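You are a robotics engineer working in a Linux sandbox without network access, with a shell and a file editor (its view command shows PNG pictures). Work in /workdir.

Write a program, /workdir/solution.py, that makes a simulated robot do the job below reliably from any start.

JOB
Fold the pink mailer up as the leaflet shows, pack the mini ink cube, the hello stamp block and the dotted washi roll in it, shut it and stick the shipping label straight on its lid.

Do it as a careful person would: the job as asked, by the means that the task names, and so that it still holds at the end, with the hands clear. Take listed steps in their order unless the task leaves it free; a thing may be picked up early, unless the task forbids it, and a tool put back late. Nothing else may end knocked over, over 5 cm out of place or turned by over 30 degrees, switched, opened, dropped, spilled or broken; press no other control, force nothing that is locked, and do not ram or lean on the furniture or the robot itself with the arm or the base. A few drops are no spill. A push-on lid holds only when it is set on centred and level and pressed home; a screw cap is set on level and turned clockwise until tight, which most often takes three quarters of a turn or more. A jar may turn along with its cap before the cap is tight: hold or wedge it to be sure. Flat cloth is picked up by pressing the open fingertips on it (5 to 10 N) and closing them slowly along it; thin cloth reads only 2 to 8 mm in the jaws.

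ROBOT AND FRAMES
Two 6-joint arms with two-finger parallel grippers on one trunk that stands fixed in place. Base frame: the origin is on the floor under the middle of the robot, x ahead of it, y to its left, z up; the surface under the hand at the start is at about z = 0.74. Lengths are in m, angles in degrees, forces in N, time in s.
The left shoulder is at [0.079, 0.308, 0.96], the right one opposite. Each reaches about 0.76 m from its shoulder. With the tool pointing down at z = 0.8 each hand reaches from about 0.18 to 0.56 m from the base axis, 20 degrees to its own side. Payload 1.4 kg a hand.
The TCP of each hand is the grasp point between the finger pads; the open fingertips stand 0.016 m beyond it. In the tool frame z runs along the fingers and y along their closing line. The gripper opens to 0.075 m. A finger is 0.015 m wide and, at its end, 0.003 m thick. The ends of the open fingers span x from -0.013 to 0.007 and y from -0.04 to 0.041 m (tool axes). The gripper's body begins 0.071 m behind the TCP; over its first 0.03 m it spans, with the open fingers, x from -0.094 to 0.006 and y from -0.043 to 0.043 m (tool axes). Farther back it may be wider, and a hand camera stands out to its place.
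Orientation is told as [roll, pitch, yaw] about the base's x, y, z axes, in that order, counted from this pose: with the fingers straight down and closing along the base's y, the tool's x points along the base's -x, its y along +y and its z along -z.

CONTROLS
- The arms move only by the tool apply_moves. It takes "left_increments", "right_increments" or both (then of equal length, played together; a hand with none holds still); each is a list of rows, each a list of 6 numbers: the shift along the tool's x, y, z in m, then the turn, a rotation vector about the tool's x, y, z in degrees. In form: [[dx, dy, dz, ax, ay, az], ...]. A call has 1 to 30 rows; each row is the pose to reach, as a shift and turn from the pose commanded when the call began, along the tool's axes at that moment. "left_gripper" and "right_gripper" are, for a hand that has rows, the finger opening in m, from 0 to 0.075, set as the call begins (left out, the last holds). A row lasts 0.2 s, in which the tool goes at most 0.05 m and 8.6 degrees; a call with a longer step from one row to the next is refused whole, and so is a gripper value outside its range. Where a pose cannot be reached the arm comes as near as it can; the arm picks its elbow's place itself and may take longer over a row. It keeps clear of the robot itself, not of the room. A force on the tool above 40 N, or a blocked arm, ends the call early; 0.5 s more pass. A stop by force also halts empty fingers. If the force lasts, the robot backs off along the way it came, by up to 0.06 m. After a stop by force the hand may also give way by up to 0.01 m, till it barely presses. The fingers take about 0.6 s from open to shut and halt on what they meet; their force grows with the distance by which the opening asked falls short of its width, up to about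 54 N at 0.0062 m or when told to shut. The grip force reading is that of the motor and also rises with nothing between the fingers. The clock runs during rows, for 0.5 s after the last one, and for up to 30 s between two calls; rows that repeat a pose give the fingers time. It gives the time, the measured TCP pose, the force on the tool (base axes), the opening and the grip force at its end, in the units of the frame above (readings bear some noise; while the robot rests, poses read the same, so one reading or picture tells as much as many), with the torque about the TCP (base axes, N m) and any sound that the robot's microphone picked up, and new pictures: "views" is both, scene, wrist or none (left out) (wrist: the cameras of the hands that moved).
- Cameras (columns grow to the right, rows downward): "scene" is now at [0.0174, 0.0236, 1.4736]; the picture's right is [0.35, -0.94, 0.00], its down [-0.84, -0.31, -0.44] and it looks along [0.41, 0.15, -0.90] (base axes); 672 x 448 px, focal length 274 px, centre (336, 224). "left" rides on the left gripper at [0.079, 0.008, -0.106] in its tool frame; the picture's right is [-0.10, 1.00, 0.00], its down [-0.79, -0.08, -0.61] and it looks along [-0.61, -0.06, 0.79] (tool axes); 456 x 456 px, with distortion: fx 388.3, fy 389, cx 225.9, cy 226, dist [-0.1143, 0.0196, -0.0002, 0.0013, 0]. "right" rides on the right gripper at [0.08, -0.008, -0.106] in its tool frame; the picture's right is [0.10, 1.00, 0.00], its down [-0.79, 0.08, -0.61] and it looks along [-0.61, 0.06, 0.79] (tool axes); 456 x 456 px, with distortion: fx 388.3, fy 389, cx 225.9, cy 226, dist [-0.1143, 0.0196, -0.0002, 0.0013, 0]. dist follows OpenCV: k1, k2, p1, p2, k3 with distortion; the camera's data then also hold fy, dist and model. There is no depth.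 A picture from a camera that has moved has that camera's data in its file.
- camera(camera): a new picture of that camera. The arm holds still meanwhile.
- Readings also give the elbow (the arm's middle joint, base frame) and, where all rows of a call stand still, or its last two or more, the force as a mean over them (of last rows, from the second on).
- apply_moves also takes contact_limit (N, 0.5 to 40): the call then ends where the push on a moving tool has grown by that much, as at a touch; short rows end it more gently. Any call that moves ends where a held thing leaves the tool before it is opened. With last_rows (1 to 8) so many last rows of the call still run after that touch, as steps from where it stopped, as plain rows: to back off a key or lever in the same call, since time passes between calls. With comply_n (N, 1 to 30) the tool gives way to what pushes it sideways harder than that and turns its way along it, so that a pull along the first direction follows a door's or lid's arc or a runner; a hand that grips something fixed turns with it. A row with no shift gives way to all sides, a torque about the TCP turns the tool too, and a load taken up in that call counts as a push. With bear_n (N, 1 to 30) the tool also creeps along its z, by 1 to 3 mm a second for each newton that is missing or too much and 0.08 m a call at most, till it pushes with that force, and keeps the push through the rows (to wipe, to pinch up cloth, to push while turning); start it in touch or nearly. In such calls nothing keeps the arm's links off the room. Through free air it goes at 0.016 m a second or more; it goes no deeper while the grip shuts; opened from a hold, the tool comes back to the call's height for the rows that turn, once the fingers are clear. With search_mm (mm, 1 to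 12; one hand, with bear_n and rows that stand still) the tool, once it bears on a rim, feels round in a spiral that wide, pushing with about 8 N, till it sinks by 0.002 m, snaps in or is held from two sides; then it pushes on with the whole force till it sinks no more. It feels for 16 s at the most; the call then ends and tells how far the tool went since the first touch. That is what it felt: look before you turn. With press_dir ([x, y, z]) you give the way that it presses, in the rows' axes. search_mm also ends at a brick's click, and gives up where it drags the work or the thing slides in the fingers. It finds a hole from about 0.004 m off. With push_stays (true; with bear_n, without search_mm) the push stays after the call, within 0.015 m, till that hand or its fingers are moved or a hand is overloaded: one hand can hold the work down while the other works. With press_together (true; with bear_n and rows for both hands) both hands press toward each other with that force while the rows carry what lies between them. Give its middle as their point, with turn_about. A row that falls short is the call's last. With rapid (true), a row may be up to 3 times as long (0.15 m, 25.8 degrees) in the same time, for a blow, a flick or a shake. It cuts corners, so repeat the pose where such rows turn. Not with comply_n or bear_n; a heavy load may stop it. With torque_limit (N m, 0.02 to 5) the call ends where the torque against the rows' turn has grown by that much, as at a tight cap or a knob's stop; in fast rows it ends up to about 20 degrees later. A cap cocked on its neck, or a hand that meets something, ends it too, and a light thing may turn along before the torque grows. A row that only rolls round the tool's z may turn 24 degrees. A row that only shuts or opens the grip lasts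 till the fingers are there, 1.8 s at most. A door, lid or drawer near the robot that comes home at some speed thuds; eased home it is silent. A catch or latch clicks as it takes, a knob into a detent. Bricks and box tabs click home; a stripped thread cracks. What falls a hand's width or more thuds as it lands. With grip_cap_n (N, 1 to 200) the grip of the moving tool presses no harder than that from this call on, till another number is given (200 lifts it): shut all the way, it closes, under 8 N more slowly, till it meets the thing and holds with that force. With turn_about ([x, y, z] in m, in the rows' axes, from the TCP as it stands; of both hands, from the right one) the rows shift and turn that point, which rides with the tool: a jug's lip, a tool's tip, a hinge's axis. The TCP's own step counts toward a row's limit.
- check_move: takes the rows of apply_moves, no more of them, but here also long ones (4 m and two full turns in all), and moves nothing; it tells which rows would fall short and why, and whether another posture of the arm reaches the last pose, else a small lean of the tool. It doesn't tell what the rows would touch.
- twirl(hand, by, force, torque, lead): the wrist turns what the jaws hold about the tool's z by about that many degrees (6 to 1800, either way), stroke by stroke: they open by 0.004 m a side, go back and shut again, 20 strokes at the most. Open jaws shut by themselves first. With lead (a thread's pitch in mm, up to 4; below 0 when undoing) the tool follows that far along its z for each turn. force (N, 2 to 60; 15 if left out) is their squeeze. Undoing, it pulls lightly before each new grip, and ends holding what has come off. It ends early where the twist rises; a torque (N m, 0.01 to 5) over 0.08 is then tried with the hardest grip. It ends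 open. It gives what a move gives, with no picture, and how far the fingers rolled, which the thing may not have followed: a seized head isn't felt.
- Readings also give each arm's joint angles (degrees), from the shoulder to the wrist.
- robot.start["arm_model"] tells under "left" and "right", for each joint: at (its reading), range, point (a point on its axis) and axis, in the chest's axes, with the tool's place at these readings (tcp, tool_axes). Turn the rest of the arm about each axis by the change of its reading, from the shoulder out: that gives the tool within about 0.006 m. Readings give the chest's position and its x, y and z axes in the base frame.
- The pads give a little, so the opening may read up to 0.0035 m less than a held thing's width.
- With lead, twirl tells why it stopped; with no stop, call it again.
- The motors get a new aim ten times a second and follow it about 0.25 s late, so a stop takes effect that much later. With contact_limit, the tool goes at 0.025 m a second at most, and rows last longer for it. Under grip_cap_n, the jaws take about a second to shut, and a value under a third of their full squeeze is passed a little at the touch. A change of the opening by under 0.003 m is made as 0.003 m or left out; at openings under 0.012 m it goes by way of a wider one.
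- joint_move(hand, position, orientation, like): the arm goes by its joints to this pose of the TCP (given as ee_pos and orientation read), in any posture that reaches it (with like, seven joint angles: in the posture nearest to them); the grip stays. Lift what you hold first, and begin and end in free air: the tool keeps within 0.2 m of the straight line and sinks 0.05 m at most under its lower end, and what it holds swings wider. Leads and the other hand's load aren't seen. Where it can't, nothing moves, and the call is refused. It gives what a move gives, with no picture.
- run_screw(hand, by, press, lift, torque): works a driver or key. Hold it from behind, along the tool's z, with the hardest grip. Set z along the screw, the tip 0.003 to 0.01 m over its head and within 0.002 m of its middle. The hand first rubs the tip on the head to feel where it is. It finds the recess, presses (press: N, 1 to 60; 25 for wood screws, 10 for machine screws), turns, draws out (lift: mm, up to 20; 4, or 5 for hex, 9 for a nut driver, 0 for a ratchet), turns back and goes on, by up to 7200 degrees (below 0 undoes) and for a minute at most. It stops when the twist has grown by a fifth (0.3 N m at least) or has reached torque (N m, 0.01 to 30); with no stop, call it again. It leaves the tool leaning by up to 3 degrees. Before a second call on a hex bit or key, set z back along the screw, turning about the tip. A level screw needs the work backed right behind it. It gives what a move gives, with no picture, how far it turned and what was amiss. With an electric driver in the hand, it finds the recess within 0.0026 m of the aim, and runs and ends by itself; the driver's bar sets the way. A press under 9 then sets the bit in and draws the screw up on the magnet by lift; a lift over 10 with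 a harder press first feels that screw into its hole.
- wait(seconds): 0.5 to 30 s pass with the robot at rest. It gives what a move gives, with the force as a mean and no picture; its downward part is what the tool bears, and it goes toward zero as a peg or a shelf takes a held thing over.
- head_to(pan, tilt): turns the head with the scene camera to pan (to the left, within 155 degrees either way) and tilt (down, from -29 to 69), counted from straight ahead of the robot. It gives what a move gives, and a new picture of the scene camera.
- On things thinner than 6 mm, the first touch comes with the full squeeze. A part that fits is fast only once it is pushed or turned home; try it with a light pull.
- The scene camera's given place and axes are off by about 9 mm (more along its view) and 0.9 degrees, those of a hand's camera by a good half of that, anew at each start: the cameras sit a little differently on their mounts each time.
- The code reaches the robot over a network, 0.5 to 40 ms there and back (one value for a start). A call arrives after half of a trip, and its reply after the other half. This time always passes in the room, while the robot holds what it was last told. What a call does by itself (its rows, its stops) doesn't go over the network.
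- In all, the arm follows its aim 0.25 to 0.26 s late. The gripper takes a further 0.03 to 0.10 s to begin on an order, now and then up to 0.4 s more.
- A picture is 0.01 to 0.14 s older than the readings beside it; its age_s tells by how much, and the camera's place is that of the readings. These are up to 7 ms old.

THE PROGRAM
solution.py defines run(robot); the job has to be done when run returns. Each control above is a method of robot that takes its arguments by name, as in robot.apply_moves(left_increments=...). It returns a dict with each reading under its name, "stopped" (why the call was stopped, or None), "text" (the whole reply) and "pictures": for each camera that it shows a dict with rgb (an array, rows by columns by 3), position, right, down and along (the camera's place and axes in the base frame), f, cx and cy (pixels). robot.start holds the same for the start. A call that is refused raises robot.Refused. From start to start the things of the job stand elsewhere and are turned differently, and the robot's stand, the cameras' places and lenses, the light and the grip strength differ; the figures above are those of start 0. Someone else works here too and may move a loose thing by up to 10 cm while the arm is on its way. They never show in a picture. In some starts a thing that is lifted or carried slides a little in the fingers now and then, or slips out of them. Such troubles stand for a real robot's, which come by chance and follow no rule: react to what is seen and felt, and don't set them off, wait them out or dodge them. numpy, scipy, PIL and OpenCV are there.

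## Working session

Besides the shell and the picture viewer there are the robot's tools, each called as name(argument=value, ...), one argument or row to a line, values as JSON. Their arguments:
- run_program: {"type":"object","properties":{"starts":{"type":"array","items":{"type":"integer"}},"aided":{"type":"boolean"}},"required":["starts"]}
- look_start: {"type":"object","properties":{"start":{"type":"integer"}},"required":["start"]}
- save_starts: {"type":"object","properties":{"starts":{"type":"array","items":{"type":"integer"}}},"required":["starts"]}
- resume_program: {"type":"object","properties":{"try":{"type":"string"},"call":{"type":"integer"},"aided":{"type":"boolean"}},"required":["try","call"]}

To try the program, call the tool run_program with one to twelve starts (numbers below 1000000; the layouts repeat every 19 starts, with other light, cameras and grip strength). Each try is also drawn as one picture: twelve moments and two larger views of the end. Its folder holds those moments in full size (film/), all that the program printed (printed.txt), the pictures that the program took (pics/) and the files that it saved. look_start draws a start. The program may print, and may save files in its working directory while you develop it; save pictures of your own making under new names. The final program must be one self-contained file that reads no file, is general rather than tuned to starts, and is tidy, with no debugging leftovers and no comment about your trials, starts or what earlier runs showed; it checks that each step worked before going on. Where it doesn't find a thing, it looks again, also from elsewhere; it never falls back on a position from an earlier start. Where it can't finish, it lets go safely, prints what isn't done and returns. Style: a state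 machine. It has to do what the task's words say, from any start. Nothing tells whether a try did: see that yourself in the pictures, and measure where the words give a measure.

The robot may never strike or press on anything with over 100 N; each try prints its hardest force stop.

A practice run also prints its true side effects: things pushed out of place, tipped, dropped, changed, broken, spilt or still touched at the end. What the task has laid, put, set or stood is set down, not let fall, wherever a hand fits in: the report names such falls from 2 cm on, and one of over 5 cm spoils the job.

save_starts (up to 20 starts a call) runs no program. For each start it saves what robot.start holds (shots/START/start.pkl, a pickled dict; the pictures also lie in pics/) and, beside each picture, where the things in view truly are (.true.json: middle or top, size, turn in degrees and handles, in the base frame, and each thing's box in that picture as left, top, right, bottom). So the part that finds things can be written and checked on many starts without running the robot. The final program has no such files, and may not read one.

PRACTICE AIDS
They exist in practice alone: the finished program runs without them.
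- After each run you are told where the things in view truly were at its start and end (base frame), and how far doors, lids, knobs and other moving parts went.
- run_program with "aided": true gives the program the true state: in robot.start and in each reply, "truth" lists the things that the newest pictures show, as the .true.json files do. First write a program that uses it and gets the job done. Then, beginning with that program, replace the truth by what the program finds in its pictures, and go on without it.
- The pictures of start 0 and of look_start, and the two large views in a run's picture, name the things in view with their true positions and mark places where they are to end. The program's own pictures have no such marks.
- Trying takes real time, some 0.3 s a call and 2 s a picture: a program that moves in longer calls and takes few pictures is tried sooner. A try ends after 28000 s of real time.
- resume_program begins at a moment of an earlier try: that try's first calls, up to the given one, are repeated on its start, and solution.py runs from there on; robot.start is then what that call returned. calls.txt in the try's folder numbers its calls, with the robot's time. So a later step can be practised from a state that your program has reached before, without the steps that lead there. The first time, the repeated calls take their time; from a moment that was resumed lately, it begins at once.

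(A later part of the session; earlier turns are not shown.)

```bash
cd /workdir && cat src/10_geometry.py
```

```text
"""Folds a card mailer, packs three things in it, shuts it and labels it."""
import contextlib
import functools
import itertools
import re

import cv2
import numpy as np
from scipy.ndimage import map_coordinates
from scipy.spatial import ConvexHull
from scipy.spatial.transform import Rotation

# Lengths are in mm and angles in degrees. The world frame is the base frame with z = 0 on the mat.
MAT_HEIGHT = 749.0
HANDS = ("left", "right")
SIDE = {"left": 1, "right": -1}
OTHER = {"left": "right", "right": "left"}
EX, EY, EZ = np.eye(3)
DOWN = np.diag([-1.0, 1.0, -1.0])
TIP_BEYOND_TCP = 16.0
OPEN = 75.0


class Trouble(Exception):
    """A step did not work."""


def require(condition, complaint):
    if not condition:
        raise Trouble(complaint)


def vec(*values):
    return np.array(values, float)


def norm(v):
    return np.linalg.norm(v, axis=-1)


def unit(v):
    v = np.asarray(v, float)
    return v / np.maximum(norm(v), 1e-9)[..., None]


def cross(a, b):
    return vec(a[1] * b[2] - a[2] * b[1], a[2] * b[0] - a[0] * b[2], a[0] * b[1] - a[1] * b[0])


def sin(angle):
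    return np.sin(np.radians(angle))


def cos(angle):
    return np.cos(np.radians(angle))


def atan2(y, x):
    return np.degrees(np.arctan2(y, x))


def wrap(angle, period=360.0):
    return (angle + period / 2) % period - period / 2


def turn(rotvec):
    """Rotation matrix of a rotation vector."""
    return cv2.Rodrigues(np.radians(np.asarray(rotvec, float)))[0]


def rotvec_of(rotation):
    return Rotation.from_matrix(rotation).as_rotvec(degrees=True)


def frame(origin=(0, 0, 0), rotation=np.eye(3)):
    pose = np.eye(4)
    pose[:3, :3], pose[:3, 3] = rotation, origin
    return pose


def inverse(pose):
    return frame(-pose[:3, :3].T @ pose[:3, 3], pose[:3, :3].T)


def about(point, rotvec):
    """The motion that turns about an axis through a point."""
    rotation = turn(rotvec)
    return frame(point - rotation @ point, rotation)


def place(pose, points):
    return np.asarray(points, float) @ pose[:3, :3].T + pose[:3, 3]


def shifted(pose, shift):
    return frame(shift) @ pose


def tipped(pose, rotvec):
    return frame(pose[:3, 3], turn(rotvec) @ pose[:3, :3])


def blend(a, b, share):
    rotation = a[:3, :3] @ turn(share * rotvec_of(a[:3, :3].T @ b[:3, :3]))
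    return frame(a[:3, 3] + share * (b[:3, 3] - a[:3, 3]), rotation)


def apart(a, b):
    """Distance and angle between two poses."""
    cosine = (np.sum(a[:3, :3] * b[:3, :3]) - 1) / 2
    return norm(a[:3, 3] - b[:3, 3]), np.degrees(np.arccos(np.clip(cosine, -1, 1)))


def lying(x, y, yaw, z=0.0):
    return frame((x, y, z), turn(yaw * EZ))


def plan_of(pose):
    """x, y and yaw of a level pose."""
    return vec(pose[0, 3], pose[1, 3], atan2(pose[1, 0], pose[0, 0]))


def lattice(*axes):
    return np.stack(np.meshgrid(*axes, indexing="ij"), axis=-1).reshape(-1, len(axes)).astype(float)


def between(value, *rows):
    """Interpolates in a table whose first column is the argument."""
    table = np.array(rows, float)
    return [np.interp(value, table[:, 0], column) for column in table.T[1:]]


def stance(point, camera_side, *leans, at=(0, 0, 0)):
    """A hand pose with the tool's point `at` on a point: fingers down and camera to a compass side,
    then the wrist leant by each (angle, compass side) in turn."""
    rotation = turn((camera_side + 180) * EZ) @ DOWN
    for lean, towards in leans:
        rotation = turn(lean * vec(-sin(towards), cos(towards), 0)) @ rotation
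    return frame(point, rotation) @ frame(-vec(*at))


def to_world(position):
    return 1000 * np.asarray(position, float) - MAT_HEIGHT * EZ


# ---------------------------------------------------------------------------------------------
# Kinematics. A hand's pose has the tool's axes and its origin midway between the fingers' ends.

SHOULDER = {hand: vec(60, 300 * SIDE[hand], 960 - MAT_HEIGHT) for hand in HANDS}
JOINT_RANGE = np.array([[-148, 173], [-88, 118], [2, 175], [-88, 88], [2, 178], [-118, 118]], float)
LINKS = vec(20, 264, np.hypot(245, 60), 74, 0)
FOREARM_BEND = atan2(60, 245)
WRIST_TO_TIP = vec(44, 0, 166.3 + TIP_BEYOND_TCP)
LINK_MASS = (1.47, 0.98, 0.47, 0.4, 0.8)
JOINT_FLEX = vec(0.04, 0.04, 0.05, 0.4, 0.4, 0.4)  # degrees per N m
JOINT_PLAY = vec(0.16, 0, 0, 0.08, 0.09, 0)


class Chain:
    """An arm at given joint angles: the joints' points and axes and the hand's pose."""

    def __init__(self, hand, q, links=LINKS, mount=np.eye(4)):
        sense = -SIDE[hand]
        out = vec(cos(q[0]), sense * sin(q[0]), 0)
        across = vec(-out[1], out[0], 0)
        pitch = q[1] + q[2] + q[3]
        slopes = vec(90, q[1], q[1] + q[2] - FOREARM_BEND, pitch, pitch + 90)
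        ways = np.outer(sin(slopes), out) + np.outer(cos(slopes), EZ)
        steps = ways[:4] * links[:4, None]
        steps[0] += links[4] * across
        points = SHOULDER[hand] + np.cumsum([np.zeros(3), *steps, np.zeros(3)], axis=0)
        z = ways[3] * sin(q[4]) + sense * across * cos(q[4])
        x = ways[4] * cos(q[5]) + sense * cross(z, ways[4]) * sin(q[5])
        rotation = np.array([x, cross(z, x), z]).T
        self.points = place(mount, points)
        self.axes = np.array([sense * EZ, across, across, across, sense * ways[4], sense * z]) @ mount[:3, :3].T
        self.ways = np.array([*ways[:4], across]) @ mount[:3, :3].T
        self.pose = mount @ frame(points[5] + rotation @ WRIST_TO_TIP, rotation)

    def levers(self, point):
        """Motion of a point of the hand in mm per radian of each joint."""
        return np.cross(self.axes, point - self.points)

    def gravity(self):
        """Torque of the arm's weight on each joint in N m."""
        p, z = self.points, self.pose[:3, 2]
        centres = np.array([(p[1] + p[2]) / 2, (p[2] + p[3]) / 2, 0.2 * p[3] + 0.8 * p[4], p[4] + 5 * z, p[4] + 80 * z])
        torque = np.zeros(6)
        for joint in range(1, 6):
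            moment = np.dot(LINK_MASS[joint - 1:], centres[joint - 1:] - p[joint])
            torque[joint] = cross(moment, -0.00981 * EZ) @ self.axes[joint]
        return torque


def solve_arm(hand, pose):
    """Joint angles of the nominal arm for a pose, and how far they stay inside its limits."""
    sense = -SIDE[hand]
    x, z = pose[:3, 0], pose[:3, 2]
    wrist = pose[:3, 3] - pose[:3, :3] @ WRIST_TO_TIP - SHOULDER[hand]
    swing = atan2(wrist[1], wrist[0])
    out = vec(cos(swing), sin(swing), 0)
    sideways = np.degrees(np.arcsin(np.clip(z[1] * out[0] - z[0] * out[1], -1, 1)))
    pitch = atan2(z @ out, z[2]) % 360
    reach, rise = wrist @ out - LINKS[0] - LINKS[3] * sin(pitch), wrist[2] - LINKS[3] * cos(pitch)
    upper, fore, span = LINKS[1], LINKS[2], np.hypot(reach, rise)
    bend = np.degrees(np.arccos(np.clip((span ** 2 - upper ** 2 - fore ** 2) / (2 * upper * fore), -1, 1)))
    lift = atan2(reach, rise) - atan2(fore * sin(bend), upper + fore * cos(bend))
    unrolled = out * cos(pitch) - EZ * sin(pitch)
    roll = atan2(cross(unrolled, x) @ z, unrolled @ x)
    elbow = bend + FOREARM_BEND
    q = vec(sense * swing, lift, elbow, pitch - lift - elbow, 90 - sense * sideways, sense * roll)
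    return q, min((q - JOINT_RANGE[:, 0]).min(), (JOINT_RANGE[:, 1] - q).min(), upper + fore - span)


def read_pose(reply, hand):
    rotation = Rotation.from_euler("xyz", reply[hand + "_orientation"], degrees=True).as_matrix() @ DOWN
    return frame(to_world(reply[hand + "_ee_pos"]) + TIP_BEYOND_TCP * rotation[:, 2], rotation)


def read_joints(reply, hand):
    """Joint angles, refined by the position reading, which has finer steps than they have."""
    q = (np.delete(reply[hand + "_joint angles"], 2) * 3 + solve_arm(hand, read_pose(reply, hand))[0]) / 4
    chain = Chain(hand, q)
    tcp = place(chain.pose, -TIP_BEYOND_TCP * EZ)
    levers = np.radians(chain.levers(tcp))
    miss = to_world(reply[hand + "_ee_pos"]) - tcp
    return q + levers @ np.linalg.solve(levers.T @ levers + np.eye(3), miss)


def true_chain(hand, q, errors, swing=0.0):
    """The real arm at read joint angles; swing is the way (-1 to 1) the first joint last went."""
    load = Chain(hand, q).gravity()
    play = np.tanh(20 * load)
    play[0] = -swing
    mount = frame(errors[0:3]) @ about(SHOULDER[hand], errors[3:6])
    return Chain(hand, q + errors[6:12] + JOINT_FLEX * load + JOINT_PLAY * play, LINKS + errors[12:17], mount)
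```

```bash
cd /workdir && cat dev/build.py; ls dev; grep -h -i "short" runs/*/log.txt | sed -E 's/[0-9]+(\.[0-9]+)?/N/g' | cut -c1-330 | sort | uniq -c | sort -rn | head -30
```

```text
#!/usr/bin/env python3
"""build.py final | lib | dev [until=a,b] [fail=N] [from=RUN:CALL] [exp=FILE]"""
import sys,glob,base64,zlib
src=''.join(open(f).read() for f in sorted(glob.glob('/workdir/src/*.py'))); o=dict(a.split('=') for a in sys.argv[2:])
if sys.argv[1]!='final':
    src+=open('/workdir/dev/harness.py').read()
    open('/workdir/dev/lib.py','w').write(src)
    if sys.argv[1]=='lib': sys.exit()
    ck=None
    if 'from' in o:
        r,c=o['from'].split(':'); ck=base64.b85encode(zlib.compress(open(glob.glob(f'/workdir/runs/{int(r.split(".")[0]):03d}_{"start"+r.split(".")[1] if "." in r else "*"}/c{int(c):04d}.pkl')[0],'rb').read()))
    src+='\nRESUME=%r\nUNTIL=%r\nMAXFAIL=%s\n'%(ck,o.get('until','').split(','),o.get('fail',99))+(open(o['exp']).read() if 'exp' in o else '')
compile(src,'solution.py','exec'); open('/workdir/solution.py','w').write(src.rstrip()+'\n')
at.py
berth.py
body.py
build.py
cam0.py
cases.py
cast.py
ck.py
clk.py
clk2.py
dry.py
e1.py
e2.py
e3.py
e3_full.py
e4.py
e5.py
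e6.py
e7.py
e_back.py
e_ear.py
e_front.py
ed.py
ends.py
fa.py
fer.py
fev.py
ffp.py
ft.py
geo.py
harness.py
kin.py
last
lay.py
lg
lib.py
lib0.py
lib_old.py
lib_prev.py
mont.py
mv.py
near.py
opt.py
opt2.py
plan.py
py
rf.py
rfall.py
ru.py
scan10.py
strokes.py
tab.py
tips.py
top.py
tz.py
wall.py
x_grip.py
x_probe.py
x_pry.py
x_wing.py
     36   call N apply_moves {'right hand out of reach, approached as far as the arm can': "row N (row N: the arm would meet the robot's body; short by N m and N degrees)"}
     15   call N apply_moves {'right hand out of reach, approached as far as the arm can': "row N (row N: the arm can't take that pose from this posture; short by N m and N degrees)"}
      7 !! stand_back: a move was cut short (out of reach)
      6   call N apply_moves {'left hand out of reach, approached as far as the arm can': "row N (row N: the arm would meet the robot's body; short by N m and N degrees)"}
      5 !! pack: a move was cut short (out of reach)
      5   call N apply_moves {'right hand out of reach, approached as far as the arm can': 'row N (row N: the arm would meet the other arm; short by N m and N degrees)'}
      5   call N apply_moves {'left hand out of reach, approached as far as the arm can': 'row N (row N: the arm would meet the other arm; short by N m and N degrees)'}
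      4 a move was cut short (left hand out of reach, approached as far as the arm can)
      4 !! side_wall: a move was cut short (the arm would meet the robot's body)
      4 !! side_wall: a move was cut short (out of reach)
      3 !! side_wall: a move was cut short (stopped in row N (left hand): the force on the tool passed its limit at N N (the readings are from after the stop); the commanded pose is now the measured one)
      3 !! pack: a move was cut short (the arm would meet the robot's body)
      3     raise Trouble(f"a move was cut short ({problem}: {self.reply.get(problem, '')})")
      3     raise Trouble(f"a move was cut short ({problem})")
      2 !! stand_front: a move was cut short (stopped in row N (left hand): the arm was blocked (forearm on something outside); the commanded pose is now the measured one)
      2 !! raise_lid: a move was cut short (out of reach)
      2   call N apply_moves {'right hand out of reach, approached as far as the arm can': 'row N (row N: the arm would meet the other arm; short by N m and N degrees)', 'stops so far': 'N, the hardest at N N'}
      1 right hand would fall short: row N, N, N, N, N, N, N, N, N, N, N, N, N, N, N, N (row N: the arm would meet the robot's body; short by N m and N degrees; no clear posture reaches the last pose from here; it does with the tool turned by [-N, N, N] degrees about the base axes)
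      1 right hand out of reach, approached as far as the arm can: row N (row N: the arm can't take that pose from this posture; short by N m and N degrees)
      1 <run_path>.Trouble: a move was cut short (stopped in row N (right hand): the force on the tool passed its limit at N N (the readings are from after the stop); the commanded pose is now the measured one)
      1 <run_path>.Trouble: a move was cut short (stopped in row N (left hand): the held thing left the tool; the commanded pose is now the measured one: )
      1 <run_path>.Trouble: a move was cut short (row N steps farther than a row can; nothing moved: )
      1 <run_path>.Trouble: a move was cut short (right hand out of reach, approached as far as the arm can)
      1 <run_path>.Trouble: a move was cut short (out of reach)
      1 <run_path>.Trouble: a move was cut short (left hand out of reach, approached as far as the arm can: row N (row N: the arm would meet the other arm; short by N m and N degrees))
      1 !! wing: a move was cut short (stopped in row N (left hand): the arm was blocked; the commanded pose is now the measured one)
      1 !! raise_lid: a move was cut short (stopped in row N (right hand): the force on the tool passed its limit at N N (the readings are from after the stop); the commanded pose is now the measured one)
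      1 !! leave_label: a move was cut short (out of reach)
      1 !! calibrate: a move was cut short (the arm would meet the robot's body)
      1 !! calibrate: a move was cut short (stopped in row N (right hand): the arm was blocked; the commanded pose is now the measured one)
```

```bash
cd /workdir && cat dev/harness.py; grep -H "out of reach, approached" runs/*/log.txt | grep "call " | sed -E "s/runs\///; s/\/log.txt: +/ /; s/apply_moves \{'//; s/hand out of reach, approached as far as the arm can': //" | cut -c1-170
```

```text
# ================= practice harness (not part of the final program) =================
import pickle, base64, zlib, time, traceback, copy, sys
np.set_printoptions(precision=1, suppress=True, linewidth=200)
SHORT={'front wall':'front','back wall':'back','lid':'lid','tuck flap':'flap'}
for _s in HANDS: SHORT.update({_s+' outer wall':_s+' outer',_s+' wall top':_s+' top',_s+' inner wall':_s+' inner',_s+' front ear':_s+' front ear',_s+' back ear':_s+' back ear',_s+' lid wing':_s+' wing'})
def abbr(n): return n if ' ' not in n else ''.join(w[0] for w in n.split())
LOGF=[]
def log(*a):
    if not LOGF: LOGF.append(open('log.txt','w'))
    print(*a,file=LOGF[0],flush=True)
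def plain(o):
    if isinstance(o,dict): return {k:plain(v) for k,v in o.items()}
    if isinstance(o,(list,tuple)): return type(o)(plain(v) for v in o)
    if type(o).__name__ in globals() and hasattr(o,'__dict__'): return {'__cls__':type(o).__name__,**{k:plain(v) for k,v in o.__dict__.items() if k not in('robot','edges','reply','views') and not(k=='tracker' and isinstance(o,Body))}}
    return o
def unplain(o):
    if isinstance(o,dict):
        d={k:unplain(v) for k,v in o.items() if k!='__cls__'}
        if '__cls__' not in o: return d
        x=object.__new__(globals()[o['__cls__']]); x.__dict__.update(d); return x
    if isinstance(o,(list,tuple)): return type(o)(unplain(v) for v in o)
    return o
class Spy:
    def __init__(s,robot,n=0): s._r=robot; s.n=n; s.start=robot.start; s.Refused=robot.Refused; s.truth=robot.start.get('truth'); s.t=0
    def __getattr__(s,name):
        def call(**kw):
            s.n+=1; o=getattr(s._r,name)(**kw); s.truth=o.get('truth'); s.t=o.get('time',s.t)
            odd={k:v for k,v in o.items() if not any(w in k for w in('left_','right_','joints allow','chest','head pan','text','time','pictures','truth','taken','so far')) and v}
            if odd: log('  call',s.n,name,str(odd.get('stopped') or odd)[:200],*([o[h+'_wrist_force'] for h in HANDS] if o.get('stopped') else []))
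            return o
        return call
G={}
def truth_now():
    T={t['name']:t for t in G['spy'].truth or []}
    S={SHORT[n[12:]]:t for n,t in T.items() if n[12:] in SHORT}; A={n:t['now'] for n,t in S.items()}; m=T.get('pink mailer')
    if m and not m['tilt']:
        Bi=inverse(frame(vec(*m['centre'])*1e3,turn((m['yaw']+90)*EZ)))
        for n,t in S.items():
            par=PANELS[n].parent
            if par not in A and par!='floor' and PANELS[par].parent=='floor':
                p=place(Bi,vec(*t['pivot'])*1e3)-PANELS[par].pivot*(1,1,0); A[par]=round(atan2(p[2],p@unit(PANELS[par].pivot*(1,1,0))))
    return T,A
def overlay(tr,view,edges=None):
    im=view.rgb[...,::-1].copy(); k=1
    if view.name=='scene':
        k=3; c=view.project(tr.box[:3,3]+[30,0,20]).astype(int); o=np.clip(c-76,0,[672-152,448-152]); im=cv2.resize(im[o[1]:o[1]+152,o[0]:o[0]+152],None,fx=3,fy=3,interpolation=cv2.INTER_CUBIC)
    else: o=np.zeros(2)
    f=lambda p:tuple(np.round(((p-o+.5)*k-.5)*8).astype(int).clip(-30000,30000).tolist())
    poses=tr.panels(); eye=view.pose[:3,3]; hid=tr.robot_mask(view)
    for n,P in poses.items():
        pts=place(P,np.c_[RIMS[n][:,:2],np.full(len(RIMS[n]),CARD/2)]); px=view.project(pts); ok=view.inside(px)&(first_hit(poses,eye,pts,n)>.99)&(sample(hid,px,0)==0)
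        for p in px[ok]: cv2.circle(im,f(p),5,(255,60,0),-1,cv2.LINE_AA,3)
    if edges is not None:
        for p,m in zip(edges.target,edges.miss): cv2.circle(im,f(p),6,(0,255,255) if abs(m)<1.5 else (0,0,255),-1,cv2.LINE_AA,3)
    return im if view.name=='scene' else im[::-1,::-1].copy()
_update=Tracker.update
def spy_update(self,views,*a,**k):
    pre=copy.deepcopy(plain(self)); r=_update(self,views,*a,**k)
    if 'spy' not in G: return r
    n=G['spy'].n; T,A=truth_now(); sd=np.sqrt(np.diag(self.cover))
    pickle.dump(dict(tr=pre,post=plain(self),views=plain(views),a=a,k=k,truth=G['spy'].truth),open(f'u{n:04d}.pkl','wb'))
    for e in self.edges: cv2.imwrite(f'o{n:04d}{e.view.name[0]}.jpg',overlay(self,e.view,e),[1,88])
    m=T.get('pink mailer')
    log(f'[{n}] look',''.join(v.name[0] for v in views),'box',self.state[BOX_AT+np.array([0,1,5])],tb(m),'agr %.2f '%self.agreement()+'/'.join(str(len(e.miss)) for e in self.edges),
        ' '.join(f"{abbr(c)}={v:.0f}"+(f"~{s:.0f}" if s>1.5 else '')+(f"({A[c]:.0f})" if c in A else '') for (c,v),s in zip(self.angles.items(),sd[CREASE_AT:]) if abs(v)>.5 or abs(A.get(c,0))>.5))
    return r
Tracker.update=spy_update
def dump_job(job):
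    r=job.room
    return dict(tr=plain(job.tracker),arms=plain(job.body.arms),mat=r.mat,poses=[t.pose for t in(r.label,*r.items)],holds={n:h.holds for n,h in job.hands.items()},worker=job.worker.name,
        load=r.load and (r.load[0],r.items.index(r.load[1])),rest={k:v for k,v in job.__dict__.items() if isinstance(v,(str,int,float,tuple,list,set,np.ndarray,type(None)))})
def load_job(job,d):
    r=job.room; job.tracker.__dict__.update(unplain(d['tr']).__dict__); job.body.arms=unplain(d['arms']); r.mat=d['mat']
    for t,p in zip((r.label,*r.items),d['poses']): t.pose=p
    for n,h in job.hands.items(): h.holds=d['holds'][n]
    job.worker,job.helper=job.hands[d['worker']],job.hands[OTHER[d['worker']]]; r.load=d['load'] and (d['load'][0],r.items[d['load'][1]]); job.__dict__.update(d['rest'])
    if r.mat is not None: r.furnish()
def checkpoint(job,name):
    n=G['spy'].n; pickle.dump((n,dump_job(job)),open(f'c{n:04d}.pkl','wb')); log(f'== {n} {name} t={G["spy"].t}')
def restore(robot):
    if RESUME is None: G['spy']=Spy(robot); G['job']=Job(G['spy']); return G['job']
    n,d=pickle.loads(zlib.decompress(base64.b85decode(RESUME))); G['spy']=Spy(robot,n)
    if 'left_ee_pos' not in robot.start: G['spy'].start=G['spy'].wait(seconds=.5)
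    G['job']=job=Job(G['spy']); load_job(job,d); return job
def where(skip=('go','move','follow','swing','by','stroke','play','send','spy_send','where','step','run','main','grip','st','spy_update','<genexpr>','<lambda>')):
    f=sys._getframe(); out=[]
    while f:
        if f.f_globals is globals() and f.f_code.co_name not in skip: out.append(f.f_code.co_name)
        f=f.f_back
    return '/'.join(out[:2][::-1])
LAST={}
def st(job,tag='',hands=HANDS,every=False):
    b=job.body; B=inverse(job.tracker.box); T,A=truth_now(); m=T.get('pink mailer')
    now={abbr(c):f'{A[c]:.0f}' for c in CREASES if c in A}; now['']=tb(m)
    for k,n in THINGS.items():
        if n in T: now[k]='%.0f,%.0f,%.0f,%.0f'%(*to_world(T[n]['centre']),wrap(T[n]['yaw']))+(f' t{T[n]["tilt"]}' if T[n]['tilt'] else '')
    ch={k:v for k,v in now.items() if v and (every or LAST.get(k,'0')!=v) and v!='-0'}; LAST.update(now)
    log(re.sub(r'(?<=[\[ ]) +|\.(?=[ \]])','',f'[{G["spy"].n}] {tag} '+' '.join(f"{h[0]}{(B@b.pose(h))[:3,3].round()} e{B[:3,:3]@(b.pose(h)-b.goal(h))[:3,3]} F{(B[:3,:3]@b.force(h)).round()} g{b.gap(h):.1f}/{b.reply[h+'_grasp_force']:.0f}" for h in hands)+(' W%.0f/%.0f'%tuple(norm(np.array(b.reply[h+'_wrist_force'])) for h in HANDS))),' '.join(f'{k}:{v}' for k,v in ch.items()))
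THINGS={'teal':'mini ink cube','tan':'hello stamp block','purple':'dotted washi roll','white':'shipping label'}
_send=Body.send
def spy_send(self,commands,*a,**k):
    hands=list(commands)
    try: return _send(self,commands,*a,**k)
    finally:
        if 'spy' in G:
            st(G['job'],where(),hands)
            for h in hands: a_=self.arms[h]; pickle.dump((G['spy'].n,where(),h,plain(a_),read_joints(self.reply,h),self.reply[h+'_wrist_force']),open('moves.pkl','ab'))
Body.send=spy_send
_find=Thing.find
def spy_find(self,view,*a,**k):
    pre=dict(self.__dict__); ok=_find(self,view,*a,**k)
    if 'spy' in G:
        n=G['spy'].n; t=truth_now()[0].get(THINGS[self.tint]); pickle.dump(dict(view=plain(view),a=a,thing=self.tint,self=pre),open(f'f{n:04d}{self.tint}.pkl','wb'))
        log(f'[{n}] find {self.tint} {view.name[0]}',plan_of(self.pose) if ok else 'NOT FOUND',t and (to_world(t['centre']),t['yaw'],t['tilt']))
    return ok
Thing.find=spy_find
def ang(n): return truth_now()[1].get(n,np.nan)
def tb(m): return '' if not m else 'T%.0f,%.0f,%.0f'%(m['centre'][0]*1e3,m['centre'][1]*1e3,wrap(m['yaw']+90))+(' z%.0f t%s'%(m['centre'][2]*1e3-750,m['tilt']) if m['tilt'] or m['centre'][2]>.7505 else '')
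def main(robot):
    job=restore(robot); bad=0
    while job.state and job.state not in UNTIL and bad<MAXFAIL:
        checkpoint(job,f'{job.state} {job.worker.name} f{job.failures}'); job.step(); bad+=job.failures>0
    checkpoint(job,f'END {job.state}'); job.body.view('scene'); st(job,'end',[],True)
_print=print
def print(*a,**k):
    if 'spy' in G and not k: log('!!',*a)
    _print(*a,**k)
def run(robot):
    try: main(robot)
    except Exception as e: log('!!',traceback.format_exc()[-700:])
018_start1 call 45 left 'row 1 (row 1: the arm would meet the other arm; short by 0.037 m and 8.0 degrees)'}
039_start1 call 71 left 'row 1 (row 1: the arm would meet the other arm; short by 0.021 m and 4.0 degrees)'}
039_start1 call 74 left 'row 1 (row 1: the arm would meet the other arm; short by 0.007 m and 1.0 degrees)'}
039_start1 call 78 left 'row 1 (row 1: the arm would meet the other arm; short by 0.024 m and 5.0 degrees)'}
039_start1 call 86 left "row 3 (row 3: the arm would meet the robot's body; short by 0.003 m and 3.0 degrees)"}
052_start1 call 195 right "row 1 (row 1: the arm can't take that pose from this posture; short by 0.0 m and 3.0 degrees)"}
053_start1 call 197 right "row 1 (row 1: the arm can't take that pose from this posture; short by 0.0 m and 3.0 degrees)"}
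054_start1 call 196 right "row 1 (row 1: the arm can't take that pose from this posture; short by 0.0 m and 3.0 degrees)"}
054_start1 call 262 right "row 2 (row 2: the arm would meet the robot's body; short by 0.016 m and 3.0 degrees)"}
071_start1 call 244 left "row 1 (row 1: the arm would meet the robot's body; short by 0.009 m and 2.0 degrees)"}
071_start1 call 261 left "row 1 (row 1: the arm would meet the robot's body; short by 0.01 m and 2.0 degrees)"}
073_start1 call 370 right 'row 1 (row 1: the arm would meet the other arm; short by 0.009 m and 0.0 degrees)', 'stops so far': '1, the hardest at 40 N'}
073_start1 call 387 right 'row 1 (row 1: the arm would meet the other arm; short by 0.009 m and 1.0 degrees)', 'stops so far': '1, the hardest at 40 N'}
075_start1 call 255 right "row 1 (row 1: the arm can't take that pose from this posture; short by 0.0 m and 3.0 degrees)"}
079_start103 call 694 left 'row 1 (row 1: the arm would meet the other arm; short by 0.013 m and 2.0 degrees)'}
079_start104 call 286 right "row 1 (row 1: the arm can't take that pose from this posture; short by 0.0 m and 3.0 degrees)"}
082_start103 call 684 right 'row 1 (row 1: the arm would meet the other arm; short by 0.004 m and 1.0 degrees)'}
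088_start135 call 253 right "row 3 (row 3: the arm would meet the robot's body; short by 0.014 m and 3.0 degrees)"}
088_start135 call 258 right "row 1 (row 1: the arm would meet the robot's body; short by 0.012 m and 1.0 degrees)"}
088_start135 call 261 right "row 1 (row 1: the arm would meet the robot's body; short by 0.009 m and 0.0 degrees)"}
088_start135 call 264 right "row 1 (row 1: the arm would meet the robot's body; short by 0.005 m and 0.0 degrees)"}
088_start135 call 276 right "row 3 (row 3: the arm would meet the robot's body; short by 0.022 m and 4.0 degrees)"}
088_start135 call 280 right "row 2 (row 2: the arm would meet the robot's body; short by 0.006 m and 1.0 degrees)"}
088_start135 call 281 right "row 1 (row 1: the arm would meet the robot's body; short by 0.012 m and 1.0 degrees)"}
088_start135 call 284 right "row 1 (row 1: the arm would meet the robot's body; short by 0.01 m and 0.0 degrees)"}
088_start136 call 398 right "row 1 (row 1: the arm can't take that pose from this posture; short by 0.0 m and 4.0 degrees)"}
088_start142 call 269 right "row 3 (row 3: the arm would meet the robot's body; short by 0.018 m and 4.0 degrees)"}
088_start142 call 273 right "row 1 (row 1: the arm would meet the robot's body; short by 0.011 m and 2.0 degrees)"}
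088_start142 call 276 right "row 1 (row 1: the arm would meet the robot's body; short by 0.006 m and 0.0 degrees)"}
088_start142 call 288 right "row 3 (row 3: the arm would meet the robot's body; short by 0.023 m and 5.0 degrees)"}
092_start137 call 702 right 'row 15 (row 15: the arm would meet the other arm; short by 0.005 m and 0.0 degrees)'}
092_start137 call 749 right 'row 6 (row 6: the arm would meet the other arm; short by 0.005 m and 0.0 degrees)'}
097_start163 call 376 right "row 1 (row 1: the arm can't take that pose from this posture; short by 0.0 m and 4.0 degrees)"}
097_start167 call 44 right "row 8 (row 8: the arm would meet the robot's body; short by 0.005 m and 3.0 degrees)"}
100_start164 call 301 right "row 1 (row 1: the arm can't take that pose from this posture; short by 0.0 m and 3.0 degrees)"}
103_start162 call 538 right "row 13 (row 13: the arm would meet the robot's body; short by 0.007 m and 4.0 degrees)"}
103_start162 call 540 right "row 1 (row 1: the arm would meet the robot's body; short by 0.012 m and 2.0 degrees)"}
103_start162 call 548 right "row 13 (row 13: the arm would meet the robot's body; short by 0.008 m and 5.0 degrees)"}
103_start162 call 550 right "row 1 (row 1: the arm would meet the robot's body; short by 0.011 m and 2.0 degrees)"}
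103_start162 call 558 right "row 13 (row 13: the arm would meet the robot's body; short by 0.007 m and 4.0 degrees)"}
103_start162 call 560 right "row 1 (row 1: the arm would meet the robot's body; short by 0.012 m and 2.0 degrees)"}
103_start162 call 568 right "row 13 (row 13: the arm would meet the robot's body; short by 0.009 m and 5.0 degrees)"}
105_start186 call 43 right "row 8 (row 8: the arm would meet the robot's body; short by 0.006 m and 3.0 degrees)"}
115_start202 call 336 right "row 1 (row 1: the arm can't take that pose from this posture; short by 0.0 m and 3.0 degrees)"}
115_start207 call 307 right "row 1 (row 1: the arm can't take that pose from this posture; short by 0.0 m and 3.0 degrees)"}
116_start211 call 500 left "row 2 (row 2: the arm would meet the robot's body; short by 0.009 m and 0.0 degrees)"}
116_start211 call 504 left "row 1 (row 1: the arm would meet the robot's body; short by 0.007 m and 1.0 degrees)"}
116_start212 call 124 right 'row 1 (row 1: the arm would meet the other arm; short by 0.013 m and 1.0 degrees)'}
116_start212 call 153 right 'row 1 (row 1: the arm would meet the other arm; short by 0.016 m and 1.0 degrees)'}
117_start219 call 597 right "row 9 (row 9: the arm would meet the robot's body; short by 0.015 m and 5.0 degrees)"}
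118_start224 call 42 right "row 12 (row 12: the arm would meet the robot's body; short by 0.006 m and 1.0 degrees)"}
118_start229 call 285 right "row 1 (row 1: the arm can't take that pose from this posture; short by 0.0 m and 3.0 degrees)"}
118_start231 call 374 right "row 1 (row 1: the arm can't take that pose from this posture; short by 0.0 m and 3.0 degrees)"}
118_start238 call 587 right "row 8 (row 8: the arm would meet the robot's body; short by 0.016 m and 5.0 degrees)"}
119_start229 call 297 right "row 1 (row 1: the arm can't take that pose from this posture; short by 0.0 m and 3.0 degrees)"}
121_start237 call 426 right "row 2 (row 2: the arm would meet the robot's body; short by 0.009 m and 2.0 degrees)"}
121_start237 call 452 right "row 2 (row 2: the arm would meet the robot's body; short by 0.008 m and 2.0 degrees)"}
121_start237 call 459 right "row 2 (row 2: the arm would meet the robot's body; short by 0.004 m and 1.0 degrees)"}
121_start237 call 466 right "row 2 (row 2: the arm would meet the robot's body; short by 0.006 m and 1.0 degrees)"}
121_start237 call 500 right "row 2 (row 2: the arm would meet the robot's body; short by 0.015 m and 4.0 degrees)"}
121_start237 call 502 right "row 1 (row 1: the arm can't take that pose from this posture; short by 0.0 m and 3.0 degrees)"}
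121_start237 call 526 right "row 2 (row 2: the arm would meet the robot's body; short by 0.015 m and 4.0 degrees)"}
121_start237 call 552 right "row 2 (row 2: the arm would meet the robot's body; short by 0.014 m and 3.0 degrees)"}
121_start237 call 554 right "row 1 (row 1: the arm can't take that pose from this posture; short by 0.0 m and 3.0 degrees)"}
121_start237 call 578 right "row 1 (row 1: the arm would meet the robot's body; short by 0.003 m and 1.0 degrees)"}
121_start237 call 585 right "row 2 (row 2: the arm would meet the robot's body; short by 0.007 m and 2.0 degrees)"}
121_start237 call 593 right "row 3 (row 3: the arm would meet the robot's body; short by 0.005 m and 4.0 degrees)"}
121_start239 call 493 left "row 1 (row 1: the arm would meet the robot's body; short by 0.013 m and 2.0 degrees)"}
121_start243 call 42 right "row 11 (row 11: the arm would meet the robot's body; short by 0.01 m and 2.0 degrees)"}
```

```bash
cd /workdir && for x in 118_start224:42 118_start229:285 118_start231:374 115_start202:336 121_start237:459 121_start237:502 121_start237:593 103_start162:538 092_start137:702 116_start211:504; do r=${x%:*}; c=${x#*:}; echo "--- $x"; grep -E "^\[($((c-1))|$c|$((c+1))|$((c+2)))\] " runs/$r/log.txt | cut -c1-150; sed -n "$((c-1)),$((c+1))p" runs/$r/calls.txt | tr '\n' ';'; echo; done; grep -h -B2 -A8 "approached as far" runs/0[0-5]*/printed.txt | head -40 | cut -c1-250
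```

```text
--- 118_start224:42
[42] vantage/travel r[268 62 85] e[-12.7 8.3 0.5] F[1 -1 -1] g75.0/0 W2/4 
[44] vantage/travel r[50 80 47] e[-13.3 0.7 4.8] F[1 0 -1] g75.0/0 W2/7 
41 77.3 s camera;42 80.6 s apply_moves;43 80.7 s camera;
--- 118_start229:285
[284] travel/let_go r[-53 -39 29] e[0.8 1.5 2.7] F[0 0 -2] g2.6/32 W2/10 front:89
[285] travel/let_go r[-52 -40 29] e[1.8 1.3 3.4] F[0 1 -2] g29.7/0 W2/1 
[286] travel/let_go r[-56 -46 69] e[-2.6 -5.6 -2 ] F[1 2 -2] g29.7/0 W2/3 lid:1
284 405.9 s apply_moves;285 407.3 s apply_moves;286 408.6 s apply_moves;
--- 118_start231:374
[373] travel/let_go r[-54 -38 29] e[1.1 1.8 3.1] F[0 0 -1] g2.9/31 W2/7 
[374] travel/let_go r[-52 -39 30] e[2.9 1.6 4 ] F[0 1 -2] g29.5/0 W2/1 back:86 :T356,68,1
[375] travel/let_go r[-59 -44 67] e[-4.6 -4.1 -3.5] F[0 1 -0] g29.5/0 W2/3 
373 507.1 s apply_moves;374 508.4 s apply_moves;375 509.7 s apply_moves;
--- 115_start202:336
[335] travel/let_go r[-53 -38 28] e[0.3 2.2 2.5] F[0 -0 -1] g2.7/34 W2/8 
[336] travel/let_go r[-51 -37 30] e[1.8 2.8 3.9] F[0 0 -1] g29.7/0 W2/1 :T354,117,0
[337] travel/let_go r[-58 -45 65] e[-4.8 -5.4 -6.5] F[0 0 1] g29.7/0 W2/3 
335 455.8 s apply_moves;336 457.1 s apply_moves;337 458.4 s apply_moves;
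--- 121_start237:459
[458] click_side_wall/pinch r[-22 -77 28] e[0.4 4.2 9.2] F[1 -1 -2] g13.7/32 W12/2 
[459] side_wall/click_side_wall r[-22 -77 27] e[0.7 6.4 9.8] F[-1 -1 -3] g13.2/11 W12/7 rt:73 ri:100
[460] side_wall/click_side_wall r[-24 -76 26] e[-1.7 4.4 10.7] F[-2 -3 8] g19.6/20 W11/13 rt:64 :T345,12,-2 z1 t0
[461] click_side_wall/pinch r[-24 -77 26] e[-2 3.8 10.4] F[-2 -3 7] g19.3/33 W11/9 :T345,11,-2 z1 t0
458 627.5 s apply_moves;459 629.0 s apply_moves;460 629.9 s apply_moves;
--- 121_start237:502
[501] back_off/let_go r[-24 -79 23] e[0 -0 -0.1] F[-0 -0 0] g8.7/35 W13/4 
[502] back_off/let_go r[-22 -78 23] e[1.5 1.1 0.7] F[-0 -0 -0] g29.7/0 W13/1 ro:88 rt:70 ri:92 rfe:89 rbe:89
[503] back_off/let_go r[-34 -91 58] e[-9.9 -12 -9.5] F[-0 1 3] g29.7/0 W13/2 ro:55 rt:55 ri:64
[504] recover/back_off r[-36 -95 56] e[-2.2 -4 -1.6] F[-0 1 0] g29.7/1 W13/4 ro:50 rt:56 ri:66
501 674.6 s apply_moves;502 676.0 s apply_moves;503 677.3 s apply_moves;
--- 121_start237:593
[593] side_wall/click_side_wall r[-20 -79 17] e[2.4 5.3 2.8] F[-1 -1 -5] g9.0/21 W8/2 back:89 ro:90 rt:86 :T345,11,-2 z1 t0
[594] click_side_wall/let_go r[-20 -79 18] e[2 4.9 3 ] F[-1 -1 1] g9.0/21 W7/3 
[595] click_side_wall/let_go r[-20 -82 18] e[2.4 2.2 3 ] F[-1 -0 1] g30.0/0 W7/2 rt:85 ri:94
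592 784.3 s apply_moves;593 785.9 s apply_moves;594 786.6 s apply_moves;
--- 103_start162:538
[537] look s box [358.2 -89.7  -6.4] T357,-90,-7 agr 0.98 356 front=90(90) back=90 lid=-1 lo=89(90) lt=81(80) li=98 lfe=90 lbe=90 lw=1(0) ro=90(90) rt
[537] find purple s [375.7 -85.4 -47.6] (array([384., -88.,  11.]), -115.0, 0)
[537] find purple s [374.5 -85.2 -54.9] (array([384., -88.,  11.]), -115.0, 0)
[537] find teal s [342.7 -57.9  -3.4] (array([341., -59.,  12.]), -6.0, 0)
[537] find teal s [341.5 -57.7  -3.4] (array([341., -59.,  12.]), -6.0, 0)
[537] find tan s [ 219.4 -416.5  -89.9] (array([ 218., -418.,    9.]), -90.0, 0)
[538] pick/travel r[-94 -347 57] e[7.6 -3.9 17.2] F[2 -1 -23] g74.6/0 W3/3 
[539] find tan r [ 220.2 -417.7  -89.2] (array([ 218., -418.,    9.]), -90.0, 0)
[540] put_aside/pick r[-95 -348 56] e[0 0 0] F[0 0 0] g62.6/0 W2/1 front:89 ro:88
537 772.5 s camera;538 777.5 s apply_moves;539 777.6 s camera;
--- 092_start137:702
[701] leave_label r[-23 -21 63] e[1 -1.9 -0.2] F[0 0 0] g10.2/0 W15/4 white:374,83,62,-95 t13
[702] leave_label r[-75 -21 57] e[4.4 -1.4 -30.9] F[-4 0 8] g10.2/0 W15/5 white:373,83,58,-95 t8
[703] back_off/let_go l[22 -25 57] e[-4.5 0.4 -0.9] F[1 0 0] g0.0/16 W6/5 white:373,83,56,-95 t5
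[704] back_off/let_go l[22 -24 73] e[-4.6 1.8 -4.8] F[0 0 2] g0.0/16 W3/5 white:373,83,54,-95 t3
701 1001.9 s apply_moves;702 1005.4 s apply_moves;703 1006.2 s apply_moves;
--- 116_start211:504
[503] give_up/back_off r[-84 -462 200] e[-0.6 -0.8 -0.4] F[0 0 0] g75.1/0 W1/4 
[504] give_up/back_off l[-32 326 35] e[-0.3 0.7 0 ] F[-0 0 -0] g59.9/0 W2/4 
[506] travel/travel l[-94 364 198] e[0.8 0.1 -1.9] F[-0 0 1] g75.1/0 W3/3 
503 706.4 s apply_moves;504 707.2 s apply_moves;505 708.0 s joint_move;
right_joint angles: [39.3, 52.7, 0.0, 16.4, 85.8, 109.1, 35.3]
right_elbow: [0.238, -0.154, 1.12]
right hand out of reach, approached as far as the arm can: row 5 (row 5: joint 4 at its end (1 is at the shoulder); short by 0.037 m and 0.0 degrees)
right joints allow a turn about the tool's z of: [80.0, 0.0]
chest position: [0.0001, -0.0001, 0.96]
chest axes: [[1.0, 0.0, 0.0], [0.0, 1.0, 0.0], [0.0, 0.0, 1.0]]
head pan, tilt: [9.9, 55.1]
time: 10.3
left_ee_pos: [0.2993, 0.4295, 0.9947]
left_orientation: [-0.1, 0.9, 0.0]
left_wrist_force: [1.1, -0.7, -1.9]
--
right_joint angles: [39.5, 52.3, 0.0, 17.2, 85.5, 109.1, 35.4]
right_elbow: [0.2369, -0.154, 1.1209]
right hand out of reach, approached as far as the arm can: row 1 (row 1: joint 4 at its end (1 is at the shoulder); short by 0.032 m and 0.0 degrees)
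right joints allow a turn about the tool's z of: [80.0, 0.0]
chest position: [0.0001, -0.0001, 0.96]
chest axes: [[1.0, 0.0, 0.0], [0.0, 1.0, 0.0], [0.0, 0.0, 1.0]]
head pan, tilt: [9.9, 55.1]
time: 12.6
left_ee_pos: [0.5548, 0.2189, 1.0007]
left_orientation: [-0.4, -39.3, -0.1]
left_wrist_force: [-7.8, 1.9, -3.1]
```

```bash
cd /workdir && cat runs/125_start9518/printed.txt; tail -125 runs/125_start9518/calls.txt | awk '{printf "%s:%s:%.1f ", $1, substr($4,1,1), $2-p; p=$2}'; echo; ls runs/125_start9518/pics | grep png | tail -32 | tr '\n' ' '; echo; cat dev/clk.py; grep -n "def hold_label" -A22 src/58_strokes.py; grep -n "def press_on" -A32 src/58_strokes.py
```

```text
make_room: a move was cut short (stopped in row 1 (left hand): the force on the tool passed its limit at 40 N (the readings are from after the stop); the commanded pose is now the measured one)
square_up: the right hand cannot reach [378.  64.   9.]
leave_label: the label does not come off the finger
leave_label: the label does not come off the finger
leave_label: the label does not come off the finger
leave_label: the label does not come off the finger
leave_label: the label does not come off the finger
leave_label: the label does not come off the finger
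Not done: sticking the label on
745:j:1057.0 746:a:5.2 747:c:0.0 748:a:3.8 749:a:0.8 750:a:0.7 751:a:0.7 752:a:1.8 753:a:1.2 754:a:1.3 755:a:0.9 756:a:3.8 757:a:5.3 758:c:0.0 759:c:0.2 760:c:0.0 761:c:0.1 762:a:1.8 763:a:0.7 764:a:0.8 765:a:0.7 766:c:0.0 767:c:0.1 768:c:0.0 769:a:1.3 770:a:0.7 771:a:0.7 772:a:0.8 773:a:2.5 774:a:4.1 775:c:0.0 776:c:0.1 777:a:1.1 778:a:0.7 779:a:0.9 780:a:0.7 781:a:1.0 782:a:0.8 783:a:1.2 784:a:1.0 785:a:0.7 786:a:1.0 787:a:0.7 788:a:1.8 789:j:1.3 790:a:1.3 791:c:0.0 792:c:0.1 793:a:1.1 794:a:0.7 795:a:0.7 796:a:0.8 797:a:0.9 798:a:0.8 799:a:3.5 800:a:0.8 801:a:0.9 802:a:0.7 803:j:1.3 804:a:1.2 805:c:0.0 806:c:0.0 807:a:1.2 808:a:0.7 809:a:0.7 810:a:0.8 811:a:0.9 812:a:0.8 813:a:3.7 814:a:0.7 815:a:1.0 816:a:0.7 817:a:1.8 818:j:1.3 819:a:1.3 820:c:0.1 821:c:0.0 822:a:1.1 823:a:0.8 824:a:0.8 825:a:0.7 826:a:1.0 827:a:0.7 828:a:4.0 829:a:0.7 830:a:1.0 831:a:0.7 832:a:1.8 833:j:1.2 834:a:1.3 835:c:0.1 836:c:0.0 837:a:1.1 838:a:0.7 839:a:0.8 840:a:0.7 841:a:1.0 842:a:0.7 843:a:3.8 844:a:0.7 845:a:1.0 846:a:0.7 847:j:1.3 848:a:1.1 849:c:0.0 850:c:0.1 851:a:1.1 852:a:0.8 853:a:0.7 854:a:0.8 855:a:0.9 856:a:0.8 857:a:3.5 858:a:1.7 859:a:0.9 860:a:0.8 861:a:0.7 862:a:1.1 863:a:0.9 864:a:0.9 865:a:1.7 866:j:0.8 867:a:5.6 868:j:0.8 869:a:5.9 
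717_left.png 718_scene.png 729_left.png 730_right.png 731_scene.png 738_right.png 739_scene.png 748_left.png 749_scene.png 771_left.png 772_right.png 773_scene.png 779_right.png 790_scene.png 791_left.png 792_right.png 793_scene.png 798_left.png 799_right.png 800_scene.png 807_left.png 808_scene.png 823_left.png 824_scene.png 837_left.png 838_scene.png 852_left.png 853_scene.png 867_left.png 868_scene.png 881_left.png 882_scene.png 
"""clk.py RUN... : least clearance of the commanded pose from base and other arm, per stroke"""
import sys,glob,pickle,collections
from lib import *
from mv import moves
base=skin([lattice(*BASE_PLATE)],8)
want=sys.argv[1].split(',')
for r in sys.argv[2:]:
  for d in sorted(glob.glob('/workdir/runs/%03d_start%s'%(int(r.split('.')[0]),r.split('.')[1] if '.' in r else '*'))):
    last={}; out=collections.OrderedDict()
    for n,w,h,a,q,wf in moves(d):
        a=unplain(a); qc=solve_arm(h,a.command)[0]; last[h]=(qc,q)
        if not any(x in w for x in want) or OTHER[h] not in last: continue
        c=Chain(h,qc); o=OTHER[h]
        cb=clearance(h,c,10,base); co=clearance(h,c,10,skin(arm_lumps(o,Chain(o,last[o][0]),3),10)); cm=clearance(h,c,10,skin(arm_lumps(o,Chain(o,last[o][1]),3),10))
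        k=(w.split('/')[-1],h[0]); out[k]=np.minimum(out.get(k,(99,99,99)),(cb,co,cm))
        if '.' in r: print(n,w,h,'%.0f %.0f %.0f'%(cb,co,cm),qc)
    print(d[-12:],' '.join('%s%s'%(k[0][:5]+k[1],np.round(v).astype(int)) for k,v in out.items()))
26:def hold_label(hand):
27-    spot = (LABEL_PLACE + 26 * EX) * (1, SIDE[hand.name], 1)
28-    poses = [stance(spot, camera_side, (lean, towards), at=(6, 0, 0))
29-             for camera_side, lean, towards in lattice((90, 112, 135), (15, 28, 40, 47), (90, 72, 58, 45))]
30-    press_on(hand, "label", poses, 0, 11)
31-
32-
33-def press_on(hand, part, poses, gap, force, inward=0.0):
34-    if hand.holds != part:
35-        pose = hand.roomiest(poses, gap, force)
36-        hand.approach(shifted(pose, 22 * EZ), gap)
37-        hand.go(shifted(pose, 8 * EZ), speed=40)
38-        hand.settle()
39-        hand.holds = part
40-        for push in (2, force):
41-            hand.go(pose, speed=20, push=-push * vec(0, inward, 1))
42-        require(norm(hand.miss() / (24, 24, 11)) < 1, f"the fingers do not stay on the {part}")
43-
44-
45-def on_front_wall(z):
46-    return stance((-HALF_DEPTH, 45, z), 90, (42, 90), at=(6, 0, 0))
47-
48-
33:def press_on(hand, part, poses, gap, force, inward=0.0):
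34-    if hand.holds != part:
35-        pose = hand.roomiest(poses, gap, force)
36-        hand.approach(shifted(pose, 22 * EZ), gap)
37-        hand.go(shifted(pose, 8 * EZ), speed=40)
38-        hand.settle()
39-        hand.holds = part
40-        for push in (2, force):
41-            hand.go(pose, speed=20, push=-push * vec(0, inward, 1))
42-        require(norm(hand.miss() / (24, 24, 11)) < 1, f"the fingers do not stay on the {part}")
43-
44-
45-def on_front_wall(z):
46-    return stance((-HALF_DEPTH, 45, z), 90, (42, 90), at=(6, 0, 0))
47-
48-
49-def hold_front_wall(hand):
50-    if hand.holds != "pinch":
51-        hand.approach(on_front_wall(80), 34)
52-        hand.go(on_front_wall(33))
53-        hand.settle()
54-        pinch_wall(hand)
55-
56-
57-def slide_tray(hand, goal):
58-    """Takes the tray along by the wall that is held."""
59-    hand.go(hand.here())
60-    hand.body.move(hand.name, goal @ inverse(hand.tracker.box) @ hand.body.goal(hand.name), speed=30)
61-    hand.tracker.put_box(*plan_of(goal), 10, 8)
62-    hand.let_go()
63-    hand.room.look([hand.name])
64-
65-
```

```bash
cd /workdir && grep -n "def hand_shape" -B22 -A75 src/*.py | cut -d- -f3- | cut -c1-130
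```

```text
            (p[3] - 45 * across, p[3] + 45 * across, 36), (knuckle, p[3], 40),
            (knuckle - 52 * across, knuckle + 52 * across, 42), (p[2] - 52 * across, p[2] + 52 * across, 42),
            (p[1], p[2], 42)]


def arm_lumps(hand, chain, gap):
    return hand_lumps(hand, chain.pose, gap) + [drum(*part) for part in arm_drums(hand, chain)]


def skin(lumps, step):
    """Points spread over the faces of convex lumps."""
    clouds = []
    for lump in lumps:
        count = int(norm(np.ptp(lump, axis=0)) / step) + 1
        shares = lattice(range(count + 1), range(count + 1)) / count
        shares = np.c_[shares, 1 - shares.sum(axis=1)]
        clouds.append((shares[shares[:, 2] > -1e-9] @ lump[ConvexHull(lump).simplices]).reshape(-1, 3))
    points = np.vstack(clouds)
    return points[np.unique((points / (0.7 * step)).round(), axis=0, return_index=True)[1]]


@functools.cache
src/30_vision.py:61:def hand_shape(hand, gap):
    """The planes that bound the hand's lumps, where each lump's planes begin, and the lumps' corners."""
    lumps = hand_lumps(hand, np.eye(4), gap)
    planes = [np.unique(ConvexHull(lump).equations.round(5), axis=0) for lump in lumps]
    return np.vstack(planes), np.cumsum([0] + [len(part) for part in planes[:-1]]), np.vstack(lumps)


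def clearance(hand, chain, gap, points):
    """About how far the hand and the forearm are from the nearest of the points, up to 30 mm."""
    planes, firsts, _ = hand_shape(hand, round(gap))
    points = points[norm(points - chain.points[4]) < 260]
    local = place(inverse(chain.pose), points)
    local = local[(np.abs(local - (0, 0, -105)) < (130, 100, 140)).all(axis=1)]
    gaps = np.maximum.reduceat(local @ planes[:, :3].T + planes[:, 3], firsts, axis=1)
    least = gaps.min(initial=30)
    for a, b, radius in arm_drums(hand, chain)[:4]:
        along = (points - a) @ unit(b - a)
        beside = norm(points - a - np.outer(along, unit(b - a))) - radius
        least = np.maximum(np.maximum(-along, along - norm(b - a)), beside).min(initial=least)
    return least


# ---------------------------------------------------------------------------------------------
# Pictures

TINTS = {  # hue, how far it may be off, least saturation
    "green": (141, 31, 0.18), "pink": (352, 20, 0.12), "teal": (177, 13, 0.38), "tan": (42, 17, 0.16),
    "purple": (274, 26, 0.18),
}
MAT_COLOUR = vec(0.67, 1, 0.825)


def has_tint(colours, name):
    hue, richness, value = cv2.split(cv2.cvtColor(colours, cv2.COLOR_RGB2HSV))
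    middle, spread, least = TINTS[name]
    return (np.abs(wrap(hue - middle)) < spread) & (richness > least) & (value > 35)


class View:
    """One picture, its lens, and the robot's state when it was taken."""
    cast = np.float32([1, 1, 1])

    def __init__(self, name, picture, joints, swings, gaps):
        self.name, self.rgb = name, np.asarray(picture["rgb"])
        self.joints, self.swings, self.gaps = joints, swings, gaps
        self.focal = vec(picture["f"], picture.get("fy", picture["f"]))
        self.centre = vec(picture["cx"], picture["cy"])
        self.dist = np.asarray(picture.get("dist", np.zeros(5)), float)
        self.given = frame(to_world(picture["position"]), np.array([picture[k] for k in ("right", "down", "along")]).T)
        self.pose = self.given

    def project(self, points):
        """Pixels of world points; those behind or far beside the camera land well outside the picture."""
        local = (np.asarray(points, float) - self.pose[:3, 3]) @ self.pose[:3, :3]
        flat = local[..., :2] / np.maximum(local[..., 2:], 1.0)
        k1, k2, p1, p2, _ = self.dist
        r2 = np.minimum((flat ** 2).sum(axis=-1, keepdims=True), 2.0)
        skew = 2 * np.clip(flat @ vec(p2, p1), -0.01, 0.01)[..., None]
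        return self.centre + self.focal * (flat * (1 + k1 * r2 + k2 * r2 ** 2 + skew) + r2 * vec(p2, p1))

    def rays(self, pixels):
        flat = ((np.asarray(pixels, float) - self.centre) / self.focal).reshape(-1, 1, 2)
        flat = cv2.undistortPoints(flat, np.eye(3), self.dist)[:, 0]
        return np.c_[flat, np.ones(len(flat))] @ self.pose[:3, :3].T

    def inside(self, pixels, margin=0):
        return ((pixels >= margin) & (pixels < vec(*self.rgb.shape[1::-1]) - 1 - margin)).all(axis=-1)

    def balance(self, greens):
        """Tells the camera's colour cast from the sum of all the mat that it has shown. Returns the new sum."""
        greens = greens + self.rgb[self.tinted("green") > 0].sum(axis=0)
        self.cast = np.float32(greens / greens[1] / MAT_COLOUR)
        return greens

    def colours(self, blur):
        """The picture without its cast. A channel at the top of its range is taken to be brighter still."""
```

```bash
cd /workdir && cat > solution.py <<'E'
def run(robot):
    def show(r):
        print(" | ".join(l for l in r["text"].split("\n") if not any(w in l for w in ("chest","head","torque","elbow","grasp"))))
    show(robot.start)
    for k in range(2):
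        show(robot.apply_moves(right_increments=[[0,0,0,0,0,0]]*3))
E
```

```text
(no output)
```

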